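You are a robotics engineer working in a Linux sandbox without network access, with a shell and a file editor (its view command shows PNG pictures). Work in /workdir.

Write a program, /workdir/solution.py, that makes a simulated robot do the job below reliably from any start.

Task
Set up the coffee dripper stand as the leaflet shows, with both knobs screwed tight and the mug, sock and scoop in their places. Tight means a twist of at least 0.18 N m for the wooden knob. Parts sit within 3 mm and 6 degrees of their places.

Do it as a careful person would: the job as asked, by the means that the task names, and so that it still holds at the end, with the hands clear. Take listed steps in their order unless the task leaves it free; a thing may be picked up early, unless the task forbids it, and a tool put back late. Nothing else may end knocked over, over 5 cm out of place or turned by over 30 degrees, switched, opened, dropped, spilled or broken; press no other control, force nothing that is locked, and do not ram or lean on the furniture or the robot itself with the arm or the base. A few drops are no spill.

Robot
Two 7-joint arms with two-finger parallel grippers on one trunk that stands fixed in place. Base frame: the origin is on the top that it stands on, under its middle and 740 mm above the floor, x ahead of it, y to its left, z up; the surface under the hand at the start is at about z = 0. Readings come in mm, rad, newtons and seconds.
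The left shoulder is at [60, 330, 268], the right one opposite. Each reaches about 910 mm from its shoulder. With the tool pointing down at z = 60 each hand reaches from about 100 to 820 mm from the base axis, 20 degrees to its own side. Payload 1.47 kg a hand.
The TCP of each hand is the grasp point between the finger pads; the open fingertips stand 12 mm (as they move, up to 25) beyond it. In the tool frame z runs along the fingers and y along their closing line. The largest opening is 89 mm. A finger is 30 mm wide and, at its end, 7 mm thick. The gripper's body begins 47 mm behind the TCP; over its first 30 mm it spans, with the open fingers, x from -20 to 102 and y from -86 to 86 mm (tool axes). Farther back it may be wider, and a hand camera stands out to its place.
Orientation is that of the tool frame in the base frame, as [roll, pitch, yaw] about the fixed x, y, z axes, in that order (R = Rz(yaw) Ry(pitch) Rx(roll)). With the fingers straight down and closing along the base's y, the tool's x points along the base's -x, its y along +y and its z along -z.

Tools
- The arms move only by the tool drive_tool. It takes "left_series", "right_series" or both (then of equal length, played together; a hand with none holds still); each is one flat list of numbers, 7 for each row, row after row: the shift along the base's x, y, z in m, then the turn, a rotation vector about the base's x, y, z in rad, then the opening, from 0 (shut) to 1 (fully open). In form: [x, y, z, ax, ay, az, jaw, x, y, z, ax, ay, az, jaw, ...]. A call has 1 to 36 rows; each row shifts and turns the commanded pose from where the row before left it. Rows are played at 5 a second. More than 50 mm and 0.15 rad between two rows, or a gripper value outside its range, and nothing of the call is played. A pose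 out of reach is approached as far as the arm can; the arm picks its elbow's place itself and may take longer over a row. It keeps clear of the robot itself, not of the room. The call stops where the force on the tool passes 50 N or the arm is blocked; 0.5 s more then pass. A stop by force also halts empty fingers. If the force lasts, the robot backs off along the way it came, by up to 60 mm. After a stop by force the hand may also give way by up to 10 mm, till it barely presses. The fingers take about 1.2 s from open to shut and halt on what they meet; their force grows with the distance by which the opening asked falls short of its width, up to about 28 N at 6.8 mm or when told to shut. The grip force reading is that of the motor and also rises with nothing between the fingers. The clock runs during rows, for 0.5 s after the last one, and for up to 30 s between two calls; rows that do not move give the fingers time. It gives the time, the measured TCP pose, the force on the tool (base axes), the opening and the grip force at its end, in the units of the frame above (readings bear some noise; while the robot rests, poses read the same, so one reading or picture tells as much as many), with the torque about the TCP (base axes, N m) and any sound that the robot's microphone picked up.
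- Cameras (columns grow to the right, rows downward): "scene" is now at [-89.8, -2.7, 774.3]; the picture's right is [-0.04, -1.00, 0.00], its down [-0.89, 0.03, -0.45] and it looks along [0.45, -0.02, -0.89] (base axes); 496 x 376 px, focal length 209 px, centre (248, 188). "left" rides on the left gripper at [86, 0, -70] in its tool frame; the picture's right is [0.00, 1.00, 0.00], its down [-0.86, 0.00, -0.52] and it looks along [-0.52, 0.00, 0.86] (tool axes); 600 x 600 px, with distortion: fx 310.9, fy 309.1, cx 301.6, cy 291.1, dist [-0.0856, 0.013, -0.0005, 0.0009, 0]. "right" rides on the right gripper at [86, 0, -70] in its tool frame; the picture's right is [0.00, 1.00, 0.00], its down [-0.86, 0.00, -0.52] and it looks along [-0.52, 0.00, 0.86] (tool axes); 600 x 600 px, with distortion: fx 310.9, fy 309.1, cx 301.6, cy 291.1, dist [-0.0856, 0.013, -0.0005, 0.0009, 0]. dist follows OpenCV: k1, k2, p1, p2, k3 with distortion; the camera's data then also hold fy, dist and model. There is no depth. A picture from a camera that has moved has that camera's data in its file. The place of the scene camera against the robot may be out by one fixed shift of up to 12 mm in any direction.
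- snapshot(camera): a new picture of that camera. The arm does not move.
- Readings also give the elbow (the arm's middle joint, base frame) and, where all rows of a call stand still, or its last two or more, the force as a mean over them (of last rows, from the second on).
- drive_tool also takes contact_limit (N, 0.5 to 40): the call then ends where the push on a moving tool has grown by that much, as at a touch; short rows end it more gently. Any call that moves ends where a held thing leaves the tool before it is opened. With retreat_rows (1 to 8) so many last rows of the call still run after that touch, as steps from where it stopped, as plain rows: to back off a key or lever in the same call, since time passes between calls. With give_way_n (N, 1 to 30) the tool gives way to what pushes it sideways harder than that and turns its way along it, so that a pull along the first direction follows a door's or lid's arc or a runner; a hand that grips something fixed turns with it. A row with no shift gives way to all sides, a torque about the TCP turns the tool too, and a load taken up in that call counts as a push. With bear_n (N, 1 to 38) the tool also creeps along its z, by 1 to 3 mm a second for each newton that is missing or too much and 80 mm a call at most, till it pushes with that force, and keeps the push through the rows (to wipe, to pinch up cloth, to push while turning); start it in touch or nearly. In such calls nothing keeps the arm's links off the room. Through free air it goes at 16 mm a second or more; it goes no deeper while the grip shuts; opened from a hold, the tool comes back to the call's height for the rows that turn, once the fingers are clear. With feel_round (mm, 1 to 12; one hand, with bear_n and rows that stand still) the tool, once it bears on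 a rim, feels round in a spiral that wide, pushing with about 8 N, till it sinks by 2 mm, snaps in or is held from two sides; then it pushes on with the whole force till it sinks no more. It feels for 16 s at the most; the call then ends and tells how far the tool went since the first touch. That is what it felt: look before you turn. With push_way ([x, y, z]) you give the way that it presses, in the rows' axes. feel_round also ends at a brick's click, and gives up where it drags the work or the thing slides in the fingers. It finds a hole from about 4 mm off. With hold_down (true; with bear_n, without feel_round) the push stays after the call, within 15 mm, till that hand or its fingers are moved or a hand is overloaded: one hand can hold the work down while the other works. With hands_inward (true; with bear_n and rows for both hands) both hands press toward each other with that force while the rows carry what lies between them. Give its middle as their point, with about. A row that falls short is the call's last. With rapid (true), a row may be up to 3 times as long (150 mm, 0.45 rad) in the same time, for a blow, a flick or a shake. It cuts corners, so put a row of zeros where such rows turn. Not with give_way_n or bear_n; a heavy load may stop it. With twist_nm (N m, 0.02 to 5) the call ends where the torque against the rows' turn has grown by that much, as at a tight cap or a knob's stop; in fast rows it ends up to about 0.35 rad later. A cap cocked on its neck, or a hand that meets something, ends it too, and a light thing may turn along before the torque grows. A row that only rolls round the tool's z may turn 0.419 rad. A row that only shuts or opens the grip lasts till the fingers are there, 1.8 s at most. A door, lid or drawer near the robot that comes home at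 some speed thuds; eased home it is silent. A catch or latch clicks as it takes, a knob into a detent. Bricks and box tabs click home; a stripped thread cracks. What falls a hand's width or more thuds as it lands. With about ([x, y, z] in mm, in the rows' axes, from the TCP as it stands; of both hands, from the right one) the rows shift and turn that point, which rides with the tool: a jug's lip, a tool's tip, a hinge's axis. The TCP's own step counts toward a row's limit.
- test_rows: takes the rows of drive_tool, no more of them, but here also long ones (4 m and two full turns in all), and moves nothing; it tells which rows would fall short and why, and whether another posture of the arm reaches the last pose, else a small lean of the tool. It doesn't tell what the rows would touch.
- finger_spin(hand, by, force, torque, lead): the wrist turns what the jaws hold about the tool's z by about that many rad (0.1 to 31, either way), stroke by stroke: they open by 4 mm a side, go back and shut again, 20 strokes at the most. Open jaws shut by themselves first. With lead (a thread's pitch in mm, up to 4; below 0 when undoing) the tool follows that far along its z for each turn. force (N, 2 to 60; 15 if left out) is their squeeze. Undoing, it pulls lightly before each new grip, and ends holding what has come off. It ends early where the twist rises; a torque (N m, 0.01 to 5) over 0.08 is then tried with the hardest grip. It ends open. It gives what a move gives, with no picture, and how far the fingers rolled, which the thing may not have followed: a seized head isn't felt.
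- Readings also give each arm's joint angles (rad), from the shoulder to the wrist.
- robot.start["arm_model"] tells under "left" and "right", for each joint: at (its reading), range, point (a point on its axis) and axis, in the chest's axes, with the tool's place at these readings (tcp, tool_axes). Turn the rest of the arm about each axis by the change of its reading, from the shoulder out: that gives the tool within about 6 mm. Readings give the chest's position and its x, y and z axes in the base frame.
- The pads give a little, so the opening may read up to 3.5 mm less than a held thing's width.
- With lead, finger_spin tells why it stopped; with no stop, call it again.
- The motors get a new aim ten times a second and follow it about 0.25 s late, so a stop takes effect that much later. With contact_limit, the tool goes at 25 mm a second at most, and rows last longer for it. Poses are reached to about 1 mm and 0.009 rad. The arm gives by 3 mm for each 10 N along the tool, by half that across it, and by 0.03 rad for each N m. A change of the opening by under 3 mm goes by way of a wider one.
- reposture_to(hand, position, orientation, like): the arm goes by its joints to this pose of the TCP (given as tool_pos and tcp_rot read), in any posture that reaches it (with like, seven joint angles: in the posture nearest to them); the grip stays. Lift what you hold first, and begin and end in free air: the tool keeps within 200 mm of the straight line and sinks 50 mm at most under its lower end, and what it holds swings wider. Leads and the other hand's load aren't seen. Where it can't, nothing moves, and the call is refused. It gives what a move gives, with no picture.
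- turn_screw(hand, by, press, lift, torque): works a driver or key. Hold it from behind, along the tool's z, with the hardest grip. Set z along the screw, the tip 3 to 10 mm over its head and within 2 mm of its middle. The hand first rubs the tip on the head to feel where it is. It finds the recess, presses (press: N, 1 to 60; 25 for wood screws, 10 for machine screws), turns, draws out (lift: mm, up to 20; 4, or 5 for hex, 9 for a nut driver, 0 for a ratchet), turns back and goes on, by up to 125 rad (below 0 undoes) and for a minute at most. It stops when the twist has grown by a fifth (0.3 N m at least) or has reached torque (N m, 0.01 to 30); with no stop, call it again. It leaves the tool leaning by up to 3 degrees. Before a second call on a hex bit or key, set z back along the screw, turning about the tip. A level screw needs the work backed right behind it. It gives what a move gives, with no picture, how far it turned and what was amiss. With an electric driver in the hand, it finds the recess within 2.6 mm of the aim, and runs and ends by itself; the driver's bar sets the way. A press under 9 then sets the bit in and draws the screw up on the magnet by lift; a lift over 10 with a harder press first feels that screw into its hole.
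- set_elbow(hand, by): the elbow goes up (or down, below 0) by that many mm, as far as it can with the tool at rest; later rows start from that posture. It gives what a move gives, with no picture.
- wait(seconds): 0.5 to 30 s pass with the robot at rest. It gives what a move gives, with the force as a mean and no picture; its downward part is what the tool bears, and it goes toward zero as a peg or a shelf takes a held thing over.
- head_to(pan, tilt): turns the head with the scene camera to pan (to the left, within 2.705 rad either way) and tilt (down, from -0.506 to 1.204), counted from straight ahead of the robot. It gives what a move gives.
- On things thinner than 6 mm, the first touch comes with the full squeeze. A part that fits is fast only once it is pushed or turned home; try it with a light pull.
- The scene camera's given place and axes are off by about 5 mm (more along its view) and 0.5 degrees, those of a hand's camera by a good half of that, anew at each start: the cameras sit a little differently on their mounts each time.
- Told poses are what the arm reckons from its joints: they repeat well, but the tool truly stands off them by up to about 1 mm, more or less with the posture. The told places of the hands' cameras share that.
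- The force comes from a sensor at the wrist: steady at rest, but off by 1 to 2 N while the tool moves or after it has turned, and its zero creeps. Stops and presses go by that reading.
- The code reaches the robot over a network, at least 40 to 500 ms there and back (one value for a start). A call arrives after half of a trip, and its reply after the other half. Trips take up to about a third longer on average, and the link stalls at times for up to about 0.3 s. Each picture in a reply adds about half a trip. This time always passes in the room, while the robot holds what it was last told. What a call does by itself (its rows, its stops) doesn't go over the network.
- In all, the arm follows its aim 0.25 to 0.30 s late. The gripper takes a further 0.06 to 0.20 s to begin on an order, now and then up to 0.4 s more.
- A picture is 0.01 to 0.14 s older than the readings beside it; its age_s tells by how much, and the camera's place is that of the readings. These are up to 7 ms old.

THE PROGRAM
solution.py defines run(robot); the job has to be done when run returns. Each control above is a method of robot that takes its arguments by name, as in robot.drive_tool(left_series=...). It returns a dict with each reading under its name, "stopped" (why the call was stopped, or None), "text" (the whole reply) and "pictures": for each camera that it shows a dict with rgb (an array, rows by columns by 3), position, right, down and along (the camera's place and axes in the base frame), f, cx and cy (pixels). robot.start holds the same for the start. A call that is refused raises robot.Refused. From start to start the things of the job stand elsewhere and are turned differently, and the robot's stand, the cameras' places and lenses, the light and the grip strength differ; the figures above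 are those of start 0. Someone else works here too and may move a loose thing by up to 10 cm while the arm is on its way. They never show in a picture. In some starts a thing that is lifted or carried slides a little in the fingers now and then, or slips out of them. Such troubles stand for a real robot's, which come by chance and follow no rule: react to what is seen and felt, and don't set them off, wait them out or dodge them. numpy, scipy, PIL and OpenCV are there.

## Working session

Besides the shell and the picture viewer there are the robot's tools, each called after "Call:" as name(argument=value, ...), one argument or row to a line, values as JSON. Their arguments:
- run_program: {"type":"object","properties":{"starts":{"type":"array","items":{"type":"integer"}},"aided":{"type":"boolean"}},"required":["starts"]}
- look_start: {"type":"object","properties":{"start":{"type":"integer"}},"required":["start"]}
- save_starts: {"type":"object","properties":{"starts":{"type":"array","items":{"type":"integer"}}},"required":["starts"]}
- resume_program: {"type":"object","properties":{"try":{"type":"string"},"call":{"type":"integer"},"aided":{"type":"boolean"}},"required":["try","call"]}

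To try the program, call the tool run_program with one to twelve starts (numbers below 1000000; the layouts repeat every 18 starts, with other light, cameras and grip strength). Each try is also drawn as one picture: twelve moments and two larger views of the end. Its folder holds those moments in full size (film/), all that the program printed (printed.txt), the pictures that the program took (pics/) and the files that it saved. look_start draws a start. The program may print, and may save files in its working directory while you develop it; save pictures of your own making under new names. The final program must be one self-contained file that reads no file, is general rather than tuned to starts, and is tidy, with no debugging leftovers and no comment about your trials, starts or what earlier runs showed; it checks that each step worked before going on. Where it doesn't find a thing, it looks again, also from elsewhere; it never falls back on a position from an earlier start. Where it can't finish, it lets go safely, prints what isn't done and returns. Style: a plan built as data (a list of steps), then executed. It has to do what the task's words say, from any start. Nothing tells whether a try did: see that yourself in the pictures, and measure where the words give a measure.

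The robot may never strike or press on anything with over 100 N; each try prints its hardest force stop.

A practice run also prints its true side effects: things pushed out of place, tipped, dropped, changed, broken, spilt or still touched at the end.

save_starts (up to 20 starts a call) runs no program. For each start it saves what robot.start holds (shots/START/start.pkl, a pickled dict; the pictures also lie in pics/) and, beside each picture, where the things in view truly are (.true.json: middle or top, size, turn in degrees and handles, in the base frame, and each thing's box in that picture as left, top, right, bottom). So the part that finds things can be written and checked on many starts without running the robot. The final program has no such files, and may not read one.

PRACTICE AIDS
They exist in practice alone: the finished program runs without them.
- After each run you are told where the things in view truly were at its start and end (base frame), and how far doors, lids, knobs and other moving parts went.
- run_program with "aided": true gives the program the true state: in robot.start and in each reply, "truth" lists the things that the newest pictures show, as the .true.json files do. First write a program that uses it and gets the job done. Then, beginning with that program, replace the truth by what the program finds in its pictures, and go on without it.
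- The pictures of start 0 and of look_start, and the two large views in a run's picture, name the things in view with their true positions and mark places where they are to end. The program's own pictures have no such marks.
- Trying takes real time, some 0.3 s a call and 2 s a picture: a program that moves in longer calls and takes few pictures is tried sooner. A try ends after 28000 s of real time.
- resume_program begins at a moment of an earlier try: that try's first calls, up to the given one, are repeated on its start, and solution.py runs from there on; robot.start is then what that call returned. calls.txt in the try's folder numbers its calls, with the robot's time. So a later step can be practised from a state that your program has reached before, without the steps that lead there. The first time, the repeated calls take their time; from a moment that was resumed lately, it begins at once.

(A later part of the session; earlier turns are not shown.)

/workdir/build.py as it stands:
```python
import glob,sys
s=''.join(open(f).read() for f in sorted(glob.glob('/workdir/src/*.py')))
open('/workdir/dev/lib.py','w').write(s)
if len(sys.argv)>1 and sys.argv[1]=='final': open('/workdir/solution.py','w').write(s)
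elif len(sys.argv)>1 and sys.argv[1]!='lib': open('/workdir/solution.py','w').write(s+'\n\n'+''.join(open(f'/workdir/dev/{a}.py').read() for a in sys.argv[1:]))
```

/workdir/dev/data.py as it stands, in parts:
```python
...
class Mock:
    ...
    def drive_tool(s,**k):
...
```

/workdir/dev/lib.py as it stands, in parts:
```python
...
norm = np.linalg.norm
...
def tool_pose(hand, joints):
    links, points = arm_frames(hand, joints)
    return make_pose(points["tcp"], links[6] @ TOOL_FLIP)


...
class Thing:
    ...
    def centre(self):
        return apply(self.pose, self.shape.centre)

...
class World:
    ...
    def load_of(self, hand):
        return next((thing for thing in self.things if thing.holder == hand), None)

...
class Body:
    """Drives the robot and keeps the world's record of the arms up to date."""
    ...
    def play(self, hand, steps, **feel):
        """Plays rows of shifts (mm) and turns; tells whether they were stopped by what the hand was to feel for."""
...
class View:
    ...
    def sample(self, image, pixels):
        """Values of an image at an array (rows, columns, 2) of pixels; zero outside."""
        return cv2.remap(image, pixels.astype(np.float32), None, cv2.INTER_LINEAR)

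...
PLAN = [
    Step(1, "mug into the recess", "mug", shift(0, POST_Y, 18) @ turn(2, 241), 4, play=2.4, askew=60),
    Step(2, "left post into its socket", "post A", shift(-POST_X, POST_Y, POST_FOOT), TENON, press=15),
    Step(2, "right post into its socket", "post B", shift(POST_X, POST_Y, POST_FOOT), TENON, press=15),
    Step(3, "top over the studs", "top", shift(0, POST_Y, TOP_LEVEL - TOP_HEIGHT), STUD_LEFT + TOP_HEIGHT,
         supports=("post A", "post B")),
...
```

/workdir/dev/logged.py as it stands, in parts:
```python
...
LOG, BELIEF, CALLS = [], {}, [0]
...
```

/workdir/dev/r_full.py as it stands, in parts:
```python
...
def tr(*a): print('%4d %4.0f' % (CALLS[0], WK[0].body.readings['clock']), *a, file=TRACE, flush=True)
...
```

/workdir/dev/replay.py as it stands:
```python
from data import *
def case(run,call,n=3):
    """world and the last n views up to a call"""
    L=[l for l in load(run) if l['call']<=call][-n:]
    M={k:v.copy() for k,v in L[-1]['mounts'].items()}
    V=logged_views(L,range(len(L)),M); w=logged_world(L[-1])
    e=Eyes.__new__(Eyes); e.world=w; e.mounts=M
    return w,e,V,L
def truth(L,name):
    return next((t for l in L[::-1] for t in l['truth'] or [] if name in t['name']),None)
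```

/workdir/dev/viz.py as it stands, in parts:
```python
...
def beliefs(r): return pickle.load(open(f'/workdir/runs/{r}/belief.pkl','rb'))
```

```bash
cd /workdir/dev; export OMP_NUM_THREADS=1 OPENBLAS_NUM_THREADS=1; cat > /tmp/c3.py <<'E'
import sys,time; sys.path.insert(0,'/workdir/dev')
from replay import *
for f in sorted(glob.glob('/workdir/runs/0[12]*/trace.txt')):
    run=f.split('/')[3]; g=None
    for line in open(f):
        x=line.split()
        if len(x)>2 and x[2]=='grip': g=int(x[0]),float(x[1]),x[3]
        if 'slipped' in line and g:
            try:
                B=beliefs(run); c=int(x[0]); h=g[2]; P=[np.array(B[k]['state'][h+'_tool_pos']) for k in range(g[0],c+2) if k in B]
                print(run,' '.join(x[4:6]),'calls',c+1-g[0],'t %.0f'%(float(x[1])-g[1]),'from',P[0].round(),'at',P[-1].round(),'dist %.0f'%sum(norm(a-b) for a,b in zip(P,P[1:])))
            except Exception as e: print(run,'?',e)
E
python3 /tmp/c3.py; ls -d ../runs/0[12]*/trace.txt | wc -l; cat logged.py | head -60
```

```text
017_start112 top slipped calls 2 t 1 from [507. 370.  27.] at [507. 371.  52.] dist 26
018_start126 mug slipped calls 3 t 4 from [ 194. -254.   63.] at [ 153. -134.  185.] dist 265
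018_start130 sock slipped calls 3 t 3 from [  80. -214.  110.] at [  91. -149.  171.] dist 116
018_start135 post A calls 4 t 6 from [198.  10.  26.] at [289. -17. 154.] dist 175
023_start140 top slipped calls 4 t 8 from [-134.  321.   30.] at [276. 213. 220.] dist 887
023_start148 post B calls 3 t 3 from [284. -26.  26.] at [295. -62. 164.] dist 145
023_start148 scoop slipped calls 4 t 7 from [627. 147.  34.] at [359. -69. 258.] dist 424
024_start149 post A calls 3 t 4 from [174. -48.  30.] at [149. -15. 169.] dist 172
024_start166 post B calls 379 t 643 from [ 258. -101.   30.] at [417. -14.  59.] dist 1769
026_start162 scoop slipped calls 4 t 7 from [549.  83.  30.] at [349. 229. 161.] dist 519
026_start172 post A calls 4 t 7 from [ 210. -140.   27.] at [342. -61. 142.] dist 212
026_start176 post A calls 3 t 3 from [286. -35.  26.] at [289.  63. 108.] dist 140
52
import pickle, time, traceback, sys
np.set_printoptions(precision=2, suppress=True, linewidth=170)
LOG, BELIEF, CALLS = [], {}, [0]
def belief(body):
    w = body.world
    return dict(table=w.table, mounts={k: v.copy() for k, v in EYES[0].mounts.items()} if EYES else None, jaw=dict(body.jaw),
                things={t.name: (t.pose, t.holder, t.in_tool, t.seat) for t in w.things})
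EYES = []
_eyes_init = Eyes.__init__
def _init(self, body): _eyes_init(self, body); EYES[:] = [self]
Eyes.__init__ = _init
_call = Body.call
def _counted(self, control, **arguments):
    f, names = sys._getframe(1), []
    while f and len(names) < 12: names.append(f.f_code.co_name); f = f.f_back
    BELIEF[CALLS[0]] = dict(belief(self), next=(control, arguments), stack=names, state={k: v for k, v in self.readings.items() if k not in ("pictures", "arm_model", "truth")})
    CALLS[0] += 1
    reply = _call(self, control, **arguments)
    for line in reply["text"].split("\n"):
        if any(word in line for word in ("leant", "sound", "heard", "thud", "left the")): print("   !!", CALLS[0], control, line[:150])
    if control == "snapshot":
        camera = arguments["camera"]
        pic = dict(reply["pictures"][camera]); pic["rgb"] = cv2.imencode(".png", np.asarray(pic["rgb"]))[1]
        LOG.append(dict(BELIEF[CALLS[0] - 1], call=CALLS[0], cam=camera, pic=pic, truth=reply.get("truth"), tag=''))
    return reply
Body.call = _counted
def save_log(): pickle.dump(LOG, open('log.pkl', 'wb')); pickle.dump(BELIEF, open('belief.pkl', 'wb'))
def show(w):
    print('  ', '; '.join('%s %s' % (t.name, None if t.pose is None else '%s %.0f %.0f' % (t.centre.round(), heading(t.pose[:3, 0]), tilt_of(t.pose))) for t in w.things))
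def restore(robot, b, call=0):
    w = World(); w.table = b['table']; CALLS[0] = call
    for t in w.things: t.pose, t.holder, t.in_tool, t.seat = b['things'][t.name]
    robot.start = {**b['state'], **robot.start}
    body = Body(robot, w); eyes = Eyes(body); eyes.mounts.update(b['mounts'])
    body.jaw = b.get('jaw') or {h: 0.0 if w.load_of(h) else w.opening[h] / FULL_OPENING for h in HANDS}
    return w, body, eyes
```

```bash
cd /workdir; cat > dev/r_drop.py <<'E'
import random
TO_DROP = {}
_hop = Body.hop
def hop(self, hand, joints):
    load = self.world.load_of(hand)
    if load and load.name in TO_DROP:
        budget, start = TO_DROP[load.name], self.world.joints[hand]
        dist = norm(tool_pose(hand, joints)[:3, 3] - tool_pose(hand, start)[:3, 3])
        if dist > budget:
            del TO_DROP[load.name]
            _hop(self, hand, start + (joints - start) * budget / dist)
            tr('   DROP', load.name, load.centre.round())
            self.robot.drive_tool(**{hand + '_series': ([0] * 6 + [min((self.world.opening[hand] + 30) / 88.8, 1)]) * 2}); CALLS[0] += 1
            BELIEF[CALLS[0] - 1] = BELIEF[CALLS[0] - 2]
            self.play(hand, [np.zeros(6)] * 3)
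        else: TO_DROP[load.name] -= dist
    return _hop(self, hand, joints)
Body.hop = hop
full_run = run
def run(robot):
    rng = random.Random(int(np.asarray(robot.start['pictures']['scene']['rgb']).sum()))
    for s in rng.sample(PLAN, 4): TO_DROP[s.part] = rng.uniform(70, 400)
    full_run(robot)
E
python3 build.py logged r_full r_drop
```

```text
(no output)
```

Call:
run_program(
  starts=[181,182,183,185,186,187,188,191,192,194],
  aided=true,
)

```text
start 181: the program ran to its end; ended at 656 s after 351 calls; force stops 0; side effects: none; picture: runs/030_start181/film.png
truly, at the start (base frame, mm): dripper base middle [221.0, 163.0, 11.0], turned -123.0 degrees; dripper post middle [291.0, -104.0, 10.0], turned 38.0 degrees; dripper post middle [128.0, -25.0, 10.0], turned 43.0 degrees; dripper top middle [520.0, 336.0, 7.0], turned -8.0 degrees; enamel mug middle [407.0, 27.0, 33.0], turned 112.0 degrees; cotton coffee sock middle [43.0, -150.0, 60.0], turned 64.0 degrees; coffee scoop middle [536.0, 105.0, 9.0], turned -71.0 degrees; wooden knob middle [255.0, 11.0, 13.0], turned -35.0 degrees; wooden knob middle [490.0, -5.0, 13.0], turned -128.0 degrees; leaflet middle [347.0, 572.0, 133.0], turned 40.0 degrees; scoop block middle [679.0, 283.0, 13.0], turned 45.0 degrees
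truly, at the end (base frame, mm): dripper base middle [238.0, 195.0, 11.0], turned -73.0 degrees; dripper post middle [223.0, 262.0, 118.0], turned 107.0 degrees; dripper post middle [128.0, -25.0, 10.0], turned 43.0 degrees; dripper top middle [520.0, 336.0, 7.0], turned -8.0 degrees; enamel mug middle [231.0, 200.0, 51.0], turned 167.0 degrees; cotton coffee sock middle [43.0, -150.0, 60.0], turned 64.0 degrees; coffee scoop middle [536.0, 105.0, 9.0], turned -71.0 degrees; wooden knob middle [255.0, 11.0, 13.0], turned -35.0 degrees; wooden knob middle [490.0, -5.0, 13.0], turned -128.0 degrees; leaflet middle [347.0, 572.0, 133.0], turned 40.0 degrees
truly, parts that move: inner terrace door slides from 0 (shut) to 2200 (open) mm: 1150 at the start, 1150 to 1150 on the way, 1150 at the end
mug into the recess: the mug slipped out of the fingers
left post into its socket: the post A slipped out of the fingers
right post into its socket: the post B is not where it was
right post into its socket: the post B is not where it was
right post into its socket: the post B is not where it was
right post into its socket: the post B is not where it was
right post into its socket: the post B is not where it was
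right post into its socket: the post B is not where it was
right post into its socket: the post B is not where it was
right post into its socket: the post B is not where it was
right post into its socket: the post B is not where it was
right post into its socket: the post B is not where it was
right post into its socket: the post B is not where it was
right post into its socket: the post B is not where it was
right post into its socket: the post B is not where it was
right post into its socket: the post B is not where it was
Giving up: right post into its socket: out of attempts
Not done: right post into its socket; top over the studs; left knob screwed tight; right knob screwed tight; sock into the top; scoop into its hole
cpu 249 pics 114
VERDICT mug [-1  1  0] t0 y-1; post A [0 1 0] t0; post B [-40 131   0] t0; top [ 277  140 -207] t0; knob A [  32 -250 -220] t0; knob B [  -8 -120 -220] t0; sock [-172 -338 -129] t0 y137; scoop [320 -12 -52] t86 y2

start 182: the program ran to its end; ended at 1525 s after 780 calls; force stops 0; side effects: none; picture: runs/030_start182/film.png
truly, at the start (base frame, mm): dripper base middle [260.0, 119.0, 11.0], turned -124.0 degrees; dripper post middle [223.0, -49.0, 10.0], turned 47.0 degrees; dripper post middle [201.0, -102.0, 10.0], turned 42.0 degrees; dripper top middle [522.0, 300.0, 7.0], turned 49.0 degrees; enamel mug middle [183.0, -286.0, 33.0], turned 125.0 degrees; cotton coffee sock middle [106.0, -116.0, 60.0], turned 44.0 degrees; coffee scoop middle [545.0, 7.0, 9.0], turned -126.0 degrees; wooden knob middle [435.0, -6.0, 13.0], turned -106.0 degrees; wooden knob middle [299.0, -55.0, 13.0], turned 36.0 degrees; scoop block middle [679.0, 283.0, 13.0], turned 45.0 degrees; leaflet middle [321.0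, 494.0, 133.0], turned 39.0 degrees; clay beaker middle [85.0, -95.0, 46.0], turned 52.0 degrees
truly, at the end (base frame, mm): dripper base middle [292.0, 119.0, 11.0], turned -76.0 degrees; dripper post middle [280.0, 186.0, 118.0], turned -168.0 degrees; dripper post middle [314.0, 55.0, 118.0], turned -168.0 degrees; dripper top middle [298.0, 121.0, 214.0], turned -75.0 degrees; enamel mug middle [286.0, 124.0, 51.0], turned 167.0 degrees; cotton coffee sock middle [270.0, 115.0, 189.0], turned -74.0 degrees; coffee scoop middle [267.0, 43.0, 62.0], turned -76.0 degrees; wooden knob middle [314.0, 55.0, 233.0], turned 166.0 degrees; wooden knob middle [280.0, 186.0, 233.0], turned -122.0 degrees; leaflet middle [321.0, 494.0, 133.0], turned 39.0 degrees
mug into the recess: the mug slipped out of the fingers
left post into its socket: the post A slipped out of the fingers
left post into its socket: the post A cannot be made out
right post into its socket: the post B slipped out of the fingers
   !! 298 reposture_to stopped (left hand): the held thing left the tool; the commanded pose is now the measured one
top over the studs: the top is not where it was
sock into the top: the sock slipped out of the fingers
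scoop into its hole: the scoop slipped out of the fingers
scoop into its hole: the scoop did not go in
The dripper stand is set up.
cpu 400 pics 166
VERDICT mug [0 1 0] t0 y2; post A [0 0 0] t0; post B [1 1 0] t0; top [1 1 0] t0; knob A [0 0 0] t0; knob B [1 1 0] t0; sock [1 2 0] t0 y2; scoop [1 1 0] t0 y0

start 183: the program ran to its end; ended at 2333 s after 1457 calls; force stops 0; side effects: none; picture: runs/030_start183/film.png
truly, at the start (base frame, mm): dripper base middle [431.0, 90.0, 11.0], turned 42.0 degrees; dripper post middle [338.0, -72.0, 10.0], turned 39.0 degrees; dripper post middle [186.0, -7.0, 10.0], turned 51.0 degrees; dripper top middle [528.0, 318.0, 7.0], turned 19.0 degrees; enamel mug middle [197.0, -315.0, 33.0], turned -94.0 degrees; cotton coffee sock middle [173.0, 175.0, 15.0], turned -157.0 degrees; coffee scoop middle [350.0, 222.0, 9.0], turned -64.0 degrees; wooden knob middle [765.0, 324.0, 13.0], turned -60.0 degrees; wooden knob middle [609.0, 217.0, 13.0], turned -122.0 degrees; leaflet middle [324.0, 508.0, 133.0], turned 60.0 degrees; scoop block middle [679.0, 283.0, 13.0], turned 45.0 degrees; clay beaker middle [64.0, -106.0, 46.0], turned 45.0 degrees
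truly, at the end (base frame, mm): dripper base middle [430.0, 89.0, 11.0], turned 42.0 degrees; dripper post middle [477.0, 138.0, 118.0], turned -51.0 degrees; dripper post middle [376.0, 48.0, 118.0], turned -51.0 degrees; dripper top middle [426.0, 94.0, 214.0], turned -138.0 degrees; enamel mug middle [429.0, 82.0, 51.0], turned -79.0 degrees; cotton coffee sock middle [445.0, 72.0, 189.0], turned 41.0 degrees; coffee scoop middle [509.0, 102.0, 62.0], turned 41.0 degrees; wooden knob middle [477.0, 138.0, 233.0], turned -100.0 degrees; wooden knob middle [376.0, 48.0, 233.0], turned -59.0 degrees; leaflet middle [324.0, 508.0, 133.0], turned 60.0 degrees
right post into its socket: the post B slipped out of the fingers
right post into its socket: the post B is not where it was
left post into its socket: the post A did not go in
left post into its socket: the post A did not go in
left post into its socket: the post A did not go in
left post into its socket: the post A did not go in
left post into its socket: the post A did not go in
left post into its socket: the post A did not go in
top over the studs: the top slipped out of the fingers
right knob screwed tight: the knob B is not where it was
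right knob screwed tight: the knob B slipped out of the fingers
right knob screwed tight: no way was found to carry the knob B
right knob screwed tight: no way was found to carry the knob B
right knob screwed tight: no way was found to carry the knob B
right knob screwed tight: no way was found to carry the knob B
right knob screwed tight: no way was found to carry the knob B
sock into the top: the sock slipped out of the fingers
The dripper stand is set up.
cpu 392 pics 189
VERDICT mug [0 0 0] t0 y-2; post A [0 1 0] t0; post B [0 0 0] t0; top [-1  1  0] t0; knob A [0 1 0] t0; knob B [0 0 0] t0; sock [-1  1  0] t0 y-1; scoop [-1  0  0] t0 y-1

start 185: the program ran to its end; ended at 2235 s after 1162 calls; force stops 0; side effects: none; picture: runs/030_start185/film.png
truly, at the start (base frame, mm): dripper base middle [189.0, 184.0, 11.0], turned 144.0 degrees; dripper post middle [161.0, -39.0, 10.0], turned 57.0 degrees; dripper post middle [140.0, -119.0, 10.0], turned 45.0 degrees; dripper top middle [464.0, 101.0, 7.0], turned 57.0 degrees; enamel mug middle [267.0, 8.0, 33.0], turned -65.0 degrees; cotton coffee sock middle [-13.0, -171.0, 60.0], turned -2.0 degrees; coffee scoop middle [725.0, 314.0, 9.0], turned -7.0 degrees; wooden knob middle [546.0, 345.0, 13.0], turned 98.0 degrees; wooden knob middle [604.0, 180.0, 13.0], turned 81.0 degrees; leaflet middle [373.0, 477.0, 133.0], turned 27.0 degrees; scoop block middle [608.0, 283.0, 13.0], turned 45.0 degrees
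truly, at the end (base frame, mm): dripper base middle [167.0, 153.0, 11.0], turned 71.0 degrees; dripper post middle [140.0, 91.0, 118.0], turned 69.0 degrees; dripper post middle [185.0, 219.0, 118.0], turned 71.0 degrees; dripper top middle [163.0, 155.0, 214.0], turned -109.0 degrees; enamel mug middle [170.0, 148.0, 51.0], turned -47.0 degrees; cotton coffee sock middle [-13.0, -171.0, 60.0], turned -2.0 degrees; coffee scoop middle [725.0, 314.0, 9.0], turned -7.0 degrees; wooden knob middle [18.0, -252.0, 14.0], turned 127.0 degrees; wooden knob middle [604.0, 180.0, 13.0], turned 81.0 degrees; leaflet middle [373.0, 477.0, 133.0], turned 27.0 degrees; scoop block middle [608.0, 283.0, 13.0], turned 45.0 degrees
top over the studs: the top slipped out of the fingers
left knob screwed tight: the knob A slipped out of the fingers
left knob screwed tight: the knob A did not go in
left knob screwed tight: the knob A did not go in
   !! 709 drive_tool heard: thud
left knob screwed tight: the fingers did not close on the knob A as they should
left knob screwed tight: the knob A did not stay in its place
left knob screwed tight: the knob A did not go in
left knob screwed tight: the knob A did not go in
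   !! 1136 drive_tool heard: thud
left knob screwed tight: the knob A did not stay in its place
left knob screwed tight: no way was found to carry the knob A
left knob screwed tight: no way was found to carry the knob A
left knob screwed tight: no way was found to carry the knob A
left knob screwed tight: no way was found to carry the knob A
left knob screwed tight: no way was found to carry the knob A
left knob screwed tight: no way was found to carry the knob A
Giving up: left knob screwed tight: out of attempts
Not done: left knob screwed tight; right knob screwed tight; sock into the top; scoop into its hole
cpu 305 pics 125
VERDICT mug [0 2 0] t0 y1; post A [0 1 0] t0; post B [1 0 0] t0; top [1 0 0] t0; knob A [ 3  0 24] t89; knob B [ -41 -129   24] t89; sock [-203 -316 -129] t0 y-73; scoop [494 111 -52] t86 y-78

start 186: the program ran to its end; ended at 1486 s after 736 calls; force stops 0; side effects: none; picture: runs/030_start186/film.png
truly, at the start (base frame, mm): dripper base middle [334.0, 93.0, 11.0], turned 41.0 degrees; dripper post middle [288.0, -93.0, 10.0], turned 36.0 degrees; dripper post middle [203.0, -112.0, 10.0], turned 47.0 degrees; dripper top middle [600.0, 346.0, 7.0], turned -139.0 degrees; enamel mug middle [200.0, -222.0, 33.0], turned -142.0 degrees; cotton coffee sock middle [71.0, 97.0, 15.0], turned -123.0 degrees; coffee scoop middle [752.0, 321.0, 9.0], turned -132.0 degrees; wooden knob middle [281.0, 210.0, 13.0], turned -2.0 degrees; wooden knob middle [537.0, 72.0, 13.0], turned -14.0 degrees; leaflet middle [330.0, 557.0, 133.0], turned 36.0 degrees; scoop block middle [679.0, 283.0, 13.0], turned 45.0 degrees
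truly, at the end (base frame, mm): dripper base middle [332.0, 90.0, 11.0], turned 42.0 degrees; dripper post middle [278.0, 48.0, 118.0], turned -50.0 degrees; dripper post middle [379.0, 138.0, 118.0], turned 129.0 degrees; dripper top middle [328.0, 94.0, 214.0], turned 41.0 degrees; enamel mug middle [330.0, 81.0, 51.0], turned -78.0 degrees; cotton coffee sock middle [349.0, 72.0, 189.0], turned 41.0 degrees; coffee scoop middle [412.0, 103.0, 62.0], turned 42.0 degrees; wooden knob middle [278.0, 48.0, 233.0], turned -163.0 degrees; wooden knob middle [379.0, 138.0, 233.0], turned 17.0 degrees; leaflet middle [330.0, 557.0, 133.0], turned 36.0 degrees
truly, parts that move: inner terrace door slides from 0 (shut) to 2200 (open) mm: 1150 at the start, 1150 to 1150 on the way, 1150 at the end; middle terrace door slides from 0 (shut) to 1120 (open) mm: 0 at the start, 0 to 0 on the way, 0 at the end
mug into the recess: the mug slipped out of the fingers
left post into its socket: the post A has shifted in the fingers
left post into its socket: the post A did not go in
left knob screwed tight: the knob A slipped out of the fingers
scoop into its hole: the scoop slipped out of the fingers
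The dripper stand is set up.
cpu 308 pics 144
VERDICT mug [-1 -2  0] t0 y-1; post A [0 0 0] t0; post B [ 0 -1  0] t0; top [-1  0  0] t0; knob A [0 0 0] t0; knob B [ 0 -1  0] t0; sock [1 0 0] t0 y-1; scoop [0 0 0] t0 y0

start 187: the program ran to its end; ended at 1067 s after 477 calls; force stops 0; side effects: none; picture: runs/030_start187/film.png
truly, at the start (base frame, mm): dripper base middle [216.0, 179.0, 11.0], turned 150.0 degrees; dripper post middle [225.0, -48.0, 10.0], turned 47.0 degrees; dripper post middle [189.0, -91.0, 10.0], turned 48.0 degrees; dripper top middle [473.0, 236.0, 7.0], turned -46.0 degrees; enamel mug middle [418.0, 26.0, 33.0], turned -89.0 degrees; cotton coffee sock middle [122.0, -154.0, 60.0], turned 41.0 degrees; coffee scoop middle [576.0, 296.0, 9.0], turned 65.0 degrees; wooden knob middle [406.0, 163.0, 13.0], turned -165.0 degrees; wooden knob middle [622.0, 198.0, 13.0], turned -31.0 degrees; leaflet middle [391.0, 498.0, 133.0], turned 56.0 degrees
truly, at the end (base frame, mm): dripper base middle [216.0, 180.0, 11.0], turned 25.0 degrees; dripper post middle [153.0, 156.0, 118.0], turned -65.0 degrees; dripper post middle [276.0, 214.0, 118.0], turned 26.0 degrees; dripper top middle [215.0, 186.0, 214.0], turned 25.0 degrees; enamel mug middle [214.0, 173.0, 51.0], turned -95.0 degrees; cotton coffee sock middle [122.0, -154.0, 60.0], turned 41.0 degrees; coffee scoop middle [576.0, 296.0, 9.0], turned 65.0 degrees; wooden knob middle [496.0, 214.0, 13.0], turned 10.0 degrees; wooden knob middle [622.0, 198.0, 13.0], turned -31.0 degrees; leaflet middle [391.0, 498.0, 133.0], turned 56.0 degrees
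left post into its socket: the post A turned over in the fingers
top over the studs: the top slipped out of the fingers
left knob screwed tight: the knob A slipped out of the fingers
left knob screwed tight: the knob A cannot be made out in the hand
left knob screwed tight: no way was found to carry the knob A
left knob screwed tight: no way was found to carry the knob A
left knob screwed tight: no way was found to carry the knob A
left knob screwed tight: no way was found to carry the knob A
left knob screwed tight: no way was found to carry the knob A
left knob screwed tight: no way was found to carry the knob A
left knob screwed tight: no way was found to carry the knob A
left knob screwed tight: no way was found to carry the knob A
left knob screwed tight: no way was found to carry the knob A
left knob screwed tight: no way was found to carry the knob A
left knob screwed tight: no way was found to carry the knob A
left knob screwed tight: no way was found to carry the knob A
Giving up: left knob screwed tight: out of attempts
Not done: left knob screwed tight; right knob screwed tight; sock into the top; scoop into its hole
cpu 323 pics 136
VERDICT mug [1 0 0] t0 y-1; post A [1 0 0] t0; post B [0 1 0] t0; top [1 1 0] t0; knob A [ 381  -21 -220] t180; knob B [ 257  -78 -220] t180; sock [-104 -312 -129] t0 y16; scoop [280 127 -52] t86 y40

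start 188: the program ran to its end; ended at 944 s after 432 calls; force stops 0; side effects: none; picture: runs/030_start188/film.png
truly, at the start (base frame, mm): dripper base middle [268.0, 51.0, 11.0], turned 117.0 degrees; dripper post middle [205.0, -87.0, 10.0], turned 54.0 degrees; dripper post middle [139.0, -118.0, 10.0], turned 49.0 degrees; dripper top middle [410.0, 343.0, 7.0], turned 137.0 degrees; enamel mug middle [108.0, -205.0, 33.0], turned 159.0 degrees; cotton coffee sock middle [-37.0, -139.0, 60.0], turned 73.0 degrees; coffee scoop middle [520.0, 403.0, 9.0], turned 13.0 degrees; wooden knob middle [502.0, 195.0, 13.0], turned 53.0 degrees; wooden knob middle [440.0, 167.0, 13.0], turned -81.0 degrees; scoop block middle [608.0, 283.0, 13.0], turned 45.0 degrees; leaflet middle [292.0, 571.0, 133.0], turned 43.0 degrees
truly, at the end (base frame, mm): dripper base middle [267.0, 51.0, 11.0], turned 117.0 degrees; dripper post middle [293.0, -12.0, 118.0], turned 117.0 degrees; dripper post middle [232.0, 109.0, 118.0], turned 117.0 degrees; dripper top middle [262.0, 48.0, 214.0], turned 117.0 degrees; enamel mug middle [274.0, 48.0, 51.0], turned -2.0 degrees; cotton coffee sock middle [-37.0, -139.0, 60.0], turned 73.0 degrees; coffee scoop middle [520.0, 403.0, 9.0], turned 13.0 degrees; wooden knob middle [502.0, 195.0, 13.0], turned 53.0 degrees; wooden knob middle [380.0, 98.0, 13.0], turned 83.0 degrees; leaflet middle [292.0, 571.0, 133.0], turned 43.0 degrees
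top over the studs: the top slipped out of the fingers
top over the studs: the top has shifted in the fingers
left knob screwed tight: the knob A slipped out of the fingers
left knob screwed tight: the knob A has shifted in the fingers
left knob screwed tight: the knob A has shifted in the fingers
left knob screwed tight: the knob A has shifted in the fingers
   !! 332 drive_tool heard: thud
left knob screwed tight: the knob A did not stay in its place
left knob screwed tight: no way was found to carry the knob A
left knob screwed tight: no way was found to carry the knob A
left knob screwed tight: no way was found to carry the knob A
left knob screwed tight: no way was found to carry the knob A
left knob screwed tight: no way was found to carry the knob A
left knob screwed tight: no way was found to carry the knob A
left knob screwed tight: no way was found to carry the knob A
left knob screwed tight: no way was found to carry the knob A
left knob screwed tight: no way was found to carry the knob A
Giving up: left knob screwed tight: out of attempts
Not done: left knob screwed tight; right knob screwed tight; sock into the top; scoop into its hole
cpu 276 pics 131
VERDICT mug [0 0 0] t0 y0; post A [0 0 0] t0; post B [0 0 0] t0; top [-1 -1  0] t180; knob A [ 166   76 -220] t180; knob B [ 227  -45 -220] t180; sock [-325 -201 -129] t0 y-44; scoop [245 271 -52] t86 y-104

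start 191: the program ran to its end; ended at 2019 s after 1084 calls; force stops 0; side effects: none; picture: runs/030_start191/film.png
truly, at the start (base frame, mm): dripper base middle [462.0, 27.0, 11.0], turned 56.0 degrees; dripper post middle [336.0, -92.0, 10.0], turned 46.0 degrees; dripper post middle [252.0, -141.0, 10.0], turned 45.0 degrees; dripper top middle [477.0, 299.0, 7.0], turned 37.0 degrees; enamel mug middle [208.0, -233.0, 33.0], turned 10.0 degrees; cotton coffee sock middle [266.0, 125.0, 15.0], turned -138.0 degrees; coffee scoop middle [568.0, 213.0, 9.0], turned 106.0 degrees; wooden knob middle [709.0, 144.0, 13.0], turned 50.0 degrees; wooden knob middle [634.0, 123.0, 13.0], turned -21.0 degrees; scoop block middle [679.0, 283.0, 13.0], turned 45.0 degrees; leaflet middle [366.0, 549.0, 133.0], turned 56.0 degrees; clay beaker middle [64.0, -106.0, 46.0], turned 45.0 degrees
truly, at the end (base frame, mm): dripper base middle [461.0, 29.0, 11.0], turned 55.0 degrees; dripper post middle [495.0, 87.0, 118.0], turned 55.0 degrees; dripper top middle [456.0, 32.0, 214.0], turned -125.0 degrees; enamel mug middle [463.0, 21.0, 51.0], turned -64.0 degrees; cotton coffee sock middle [265.0, 131.0, 15.0], turned -132.0 degrees; coffee scoop middle [568.0, 213.0, 9.0], turned 106.0 degrees; wooden knob middle [260.0, -10.0, 13.0], turned 68.0 degrees; wooden knob middle [418.0, -24.0, 233.0], turned 22.0 degrees; clay beaker middle [64.0, -106.0, 46.0], turned 45.0 degrees
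mug into the recess: the mug slipped out of the fingers
right post into its socket: the post B slipped out of the fingers
left post into its socket: the left arm cannot get there with the post A
right knob screwed tight: the knob B slipped out of the fingers
right knob screwed tight: no way was found to carry the knob B
right knob screwed tight: no way was found to carry the knob B
right knob screwed tight: the knob B is not where it was
right knob screwed tight: the knob B did not go in
right knob screwed tight: the knob B did not go in
right knob screwed tight: the knob B did not go in
right knob screwed tight: the knob B is not where it was
right knob screwed tight: the knob B is not where it was
right knob screwed tight: the knob B is not where it was
right knob screwed tight: the knob B is not where it was
right knob screwed tight: the knob B is not where it was
right knob screwed tight: the knob B is not where it was
right knob screwed tight: the knob B is not where it was
Giving up: right knob screwed tight: out of attempts
Not done: right knob screwed tight; sock into the top; scoop into its hole
cpu 347 pics 150
VERDICT mug [ 1 -1  0] t0 y0; post A [0 0 0] t0; post B [-1 -1  0] t0; top [-1  0  0] t0; knob A [0 0 0] t0; knob B [ -78 -112    0] t0; sock [-216  116 -174] t72 y173; scoop [ 32 154 -52] t86 y51

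start 192: the program ran to its end; ended at 263 s after 127 calls; force stops 0; side effects: none; picture: runs/030_start192/film.png
truly, at the start (base frame, mm): dripper base middle [176.0, 154.0, 11.0], turned 57.0 degrees; dripper post middle [254.0, -18.0, 10.0], turned 94.0 degrees; dripper post middle [186.0, -66.0, 10.0], turned 89.0 degrees; dripper top middle [169.0, 434.0, 7.0], turned -180.0 degrees; enamel mug middle [390.0, -164.0, 33.0], turned 5.0 degrees; cotton coffee sock middle [152.0, -175.0, 60.0], turned 97.0 degrees; coffee scoop middle [370.0, 240.0, 9.0], turned 77.0 degrees; wooden knob middle [330.0, 316.0, 13.0], turned 10.0 degrees; wooden knob middle [406.0, 471.0, 13.0], turned -100.0 degrees; scoop block middle [330.0, 530.0, 13.0], turned 90.0 degrees
truly, at the end (base frame, mm): dripper base middle [176.0, 154.0, 11.0], turned 57.0 degrees; dripper post middle [146.0, -34.0, 10.0], turned 92.0 degrees; dripper post middle [186.0, -66.0, 10.0], turned 89.0 degrees; dripper top middle [169.0, 434.0, 7.0], turned -180.0 degrees; enamel mug middle [178.0, 147.0, 51.0], turned -61.0 degrees; cotton coffee sock middle [152.0, -175.0, 60.0], turned 97.0 degrees; coffee scoop middle [370.0, 240.0, 9.0], turned 77.0 degrees; wooden knob middle [330.0, 316.0, 13.0], turned 10.0 degrees; wooden knob middle [406.0, 471.0, 13.0], turned -100.0 degrees; scoop block middle [330.0, 530.0, 13.0], turned 90.0 degrees
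left post into its socket: the post A slipped out of the fingers
left post into its socket: no way was found to carry the post A
left post into its socket: no way was found to carry the post A
left post into its socket: no way was found to carry the post A
left post into its socket: no way was found to carry the post A
left post into its socket: no way was found to carry the post A
left post into its socket: no way was found to carry the post A
left post into its socket: no way was found to carry the post A
left post into its socket: no way was found to carry the post A
left post into its socket: no way was found to carry the post A
left post into its socket: no way was found to carry the post A
left post into its socket: no way was found to carry the post A
left post into its socket: no way was found to carry the post A
left post into its socket: no way was found to carry the post A
Giving up: left post into its socket: out of attempts
Not done: left post into its socket; right post into its socket; top over the studs; left knob screwed tight; right knob screwed tight; sock into the top; scoop into its hole
cpu 118 pics 47
VERDICT mug [1 0 0] t0 y1; post A [  11 -134 -108] t90; post B [ -63 -248 -108] t90; top [  -3  277 -207] t0; knob A [ 195  216 -220] t0; knob B [ 121  102 -220] t0; sock [ -44 -316 -129] t0 y40; scoop [120  53 -52] t86 y20

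start 194: the program ran to its end; ended at 822 s after 434 calls; force stops 0; side effects: none; picture: runs/030_start194/film.png
truly, at the start (base frame, mm): dripper base middle [186.0, 206.0, 11.0], turned 119.0 degrees; dripper post middle [292.0, 62.0, 10.0], turned 132.0 degrees; dripper post middle [287.0, -32.0, 10.0], turned 140.0 degrees; dripper top middle [-112.0, 349.0, 7.0], turned -32.0 degrees; enamel mug middle [527.0, -57.0, 33.0], turned 155.0 degrees; cotton coffee sock middle [246.0, -205.0, 60.0], turned 124.0 degrees; coffee scoop middle [3.0, 526.0, 9.0], turned -100.0 degrees; wooden knob middle [-74.0, 208.0, 13.0], turned -40.0 degrees; wooden knob middle [-5.0, 209.0, 13.0], turned 52.0 degrees; clay beaker middle [222.0, -221.0, 46.0], turned 132.0 degrees
truly, at the end (base frame, mm): dripper base middle [237.0, 204.0, 11.0], turned 119.0 degrees; dripper post middle [200.0, 261.0, 118.0], turned 119.0 degrees; dripper post middle [265.0, 142.0, 118.0], turned 29.0 degrees; dripper top middle [232.0, 201.0, 214.0], turned 118.0 degrees; enamel mug middle [245.0, 202.0, 51.0], turned -1.0 degrees; cotton coffee sock middle [246.0, -205.0, 60.0], turned 124.0 degrees; coffee scoop middle [3.0, 526.0, 9.0], turned -100.0 degrees; wooden knob middle [-74.0, 208.0, 13.0], turned -40.0 degrees; wooden knob middle [40.0, 208.0, 13.0], turned 21.0 degrees; clay beaker middle [222.0, -221.0, 46.0], turned 132.0 degrees; leaflet middle [-342.0, 181.0, 133.0], turned 148.0 degrees
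left post into its socket: the post A did not go in
top over the studs: the top slipped out of the fingers
left knob screwed tight: the knob A slipped out of the fingers
left knob screwed tight: no way was found to carry the knob A
left knob screwed tight: no way was found to carry the knob A
left knob screwed tight: no way was found to carry the knob A
left knob screwed tight: no way was found to carry the knob A
left knob screwed tight: no way was found to carry the knob A
left knob screwed tight: no way was found to carry the knob A
left knob screwed tight: no way was found to carry the knob A
left knob screwed tight: no way was found to carry the knob A
left knob screwed tight: no way was found to carry the knob A
left knob screwed tight: no way was found to carry the knob A
left knob screwed tight: no way was found to carry the knob A
left knob screwed tight: no way was found to carry the knob A
left knob screwed tight: no way was found to carry the knob A
Giving up: left knob screwed tight: out of attempts
Not done: left knob screwed tight; right knob screwed tight; sock into the top; scoop into its hole
cpu 254 pics 103
VERDICT mug [1 0 0] t0 y-1; post A [-1  0  0] t0; post B [0 0 0] t0; top [-1 -1  0] t180; knob A [-226   66 -220] t180; knob B [-160  -53 -220] t180; sock [ -12 -421 -129] t0 y5; scoop [-240  241  -52] t86 y141
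```

```bash
cd /workdir; ls; ls src dev; wc -l src/*; cat build.py
```

```text
build.py
dev
k0.py
lay.py
mont.py
pics
runs
shots
solution.py
src
start0
dev:
__pycache__
calls.py
data.py
diag.py
ed.py
ex.py
feas.py
hit.py
hops.py
kin.py
leaf.py
leaf2.py
lib.py
logged.py
lows.py
lows2.py
mock.py
ovl.py
plan_view.py
probe1.py
probe2.py
probe3.py
probe4.py
r_base.py
r_case.py
r_drop.py
r_full.py
r_probe.py
r_refuse.py
r_resume.py
r_screw.py
r_survey.py
replay.py
short.py
t.py
t2.py
tables.pkl
truth.pkl
viz.py

src:
10_geometry.py
20_arm.py
30_parts.py
40_world.py
50_body.py
60_views.py
62_search.py
64_fit.py
66_eyes.py
70_planner.py
80_work.py
   228 src/10_geometry.py
   175 src/20_arm.py
   240 src/30_parts.py
   284 src/40_world.py
   233 src/50_body.py
   133 src/60_views.py
   182 src/62_search.py
   186 src/64_fit.py
   285 src/66_eyes.py
   216 src/70_planner.py
   562 src/80_work.py
  2724 total
import glob,sys
s=''.join(open(f).read() for f in sorted(glob.glob('/workdir/src/*.py')))
open('/workdir/dev/lib.py','w').write(s)
if len(sys.argv)>1 and sys.argv[1]=='final': open('/workdir/solution.py','w').write(s)
elif len(sys.argv)>1 and sys.argv[1]!='lib': open('/workdir/solution.py','w').write(s+'\n\n'+''.join(open(f'/workdir/dev/{a}.py').read() for a in sys.argv[1:]))
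```

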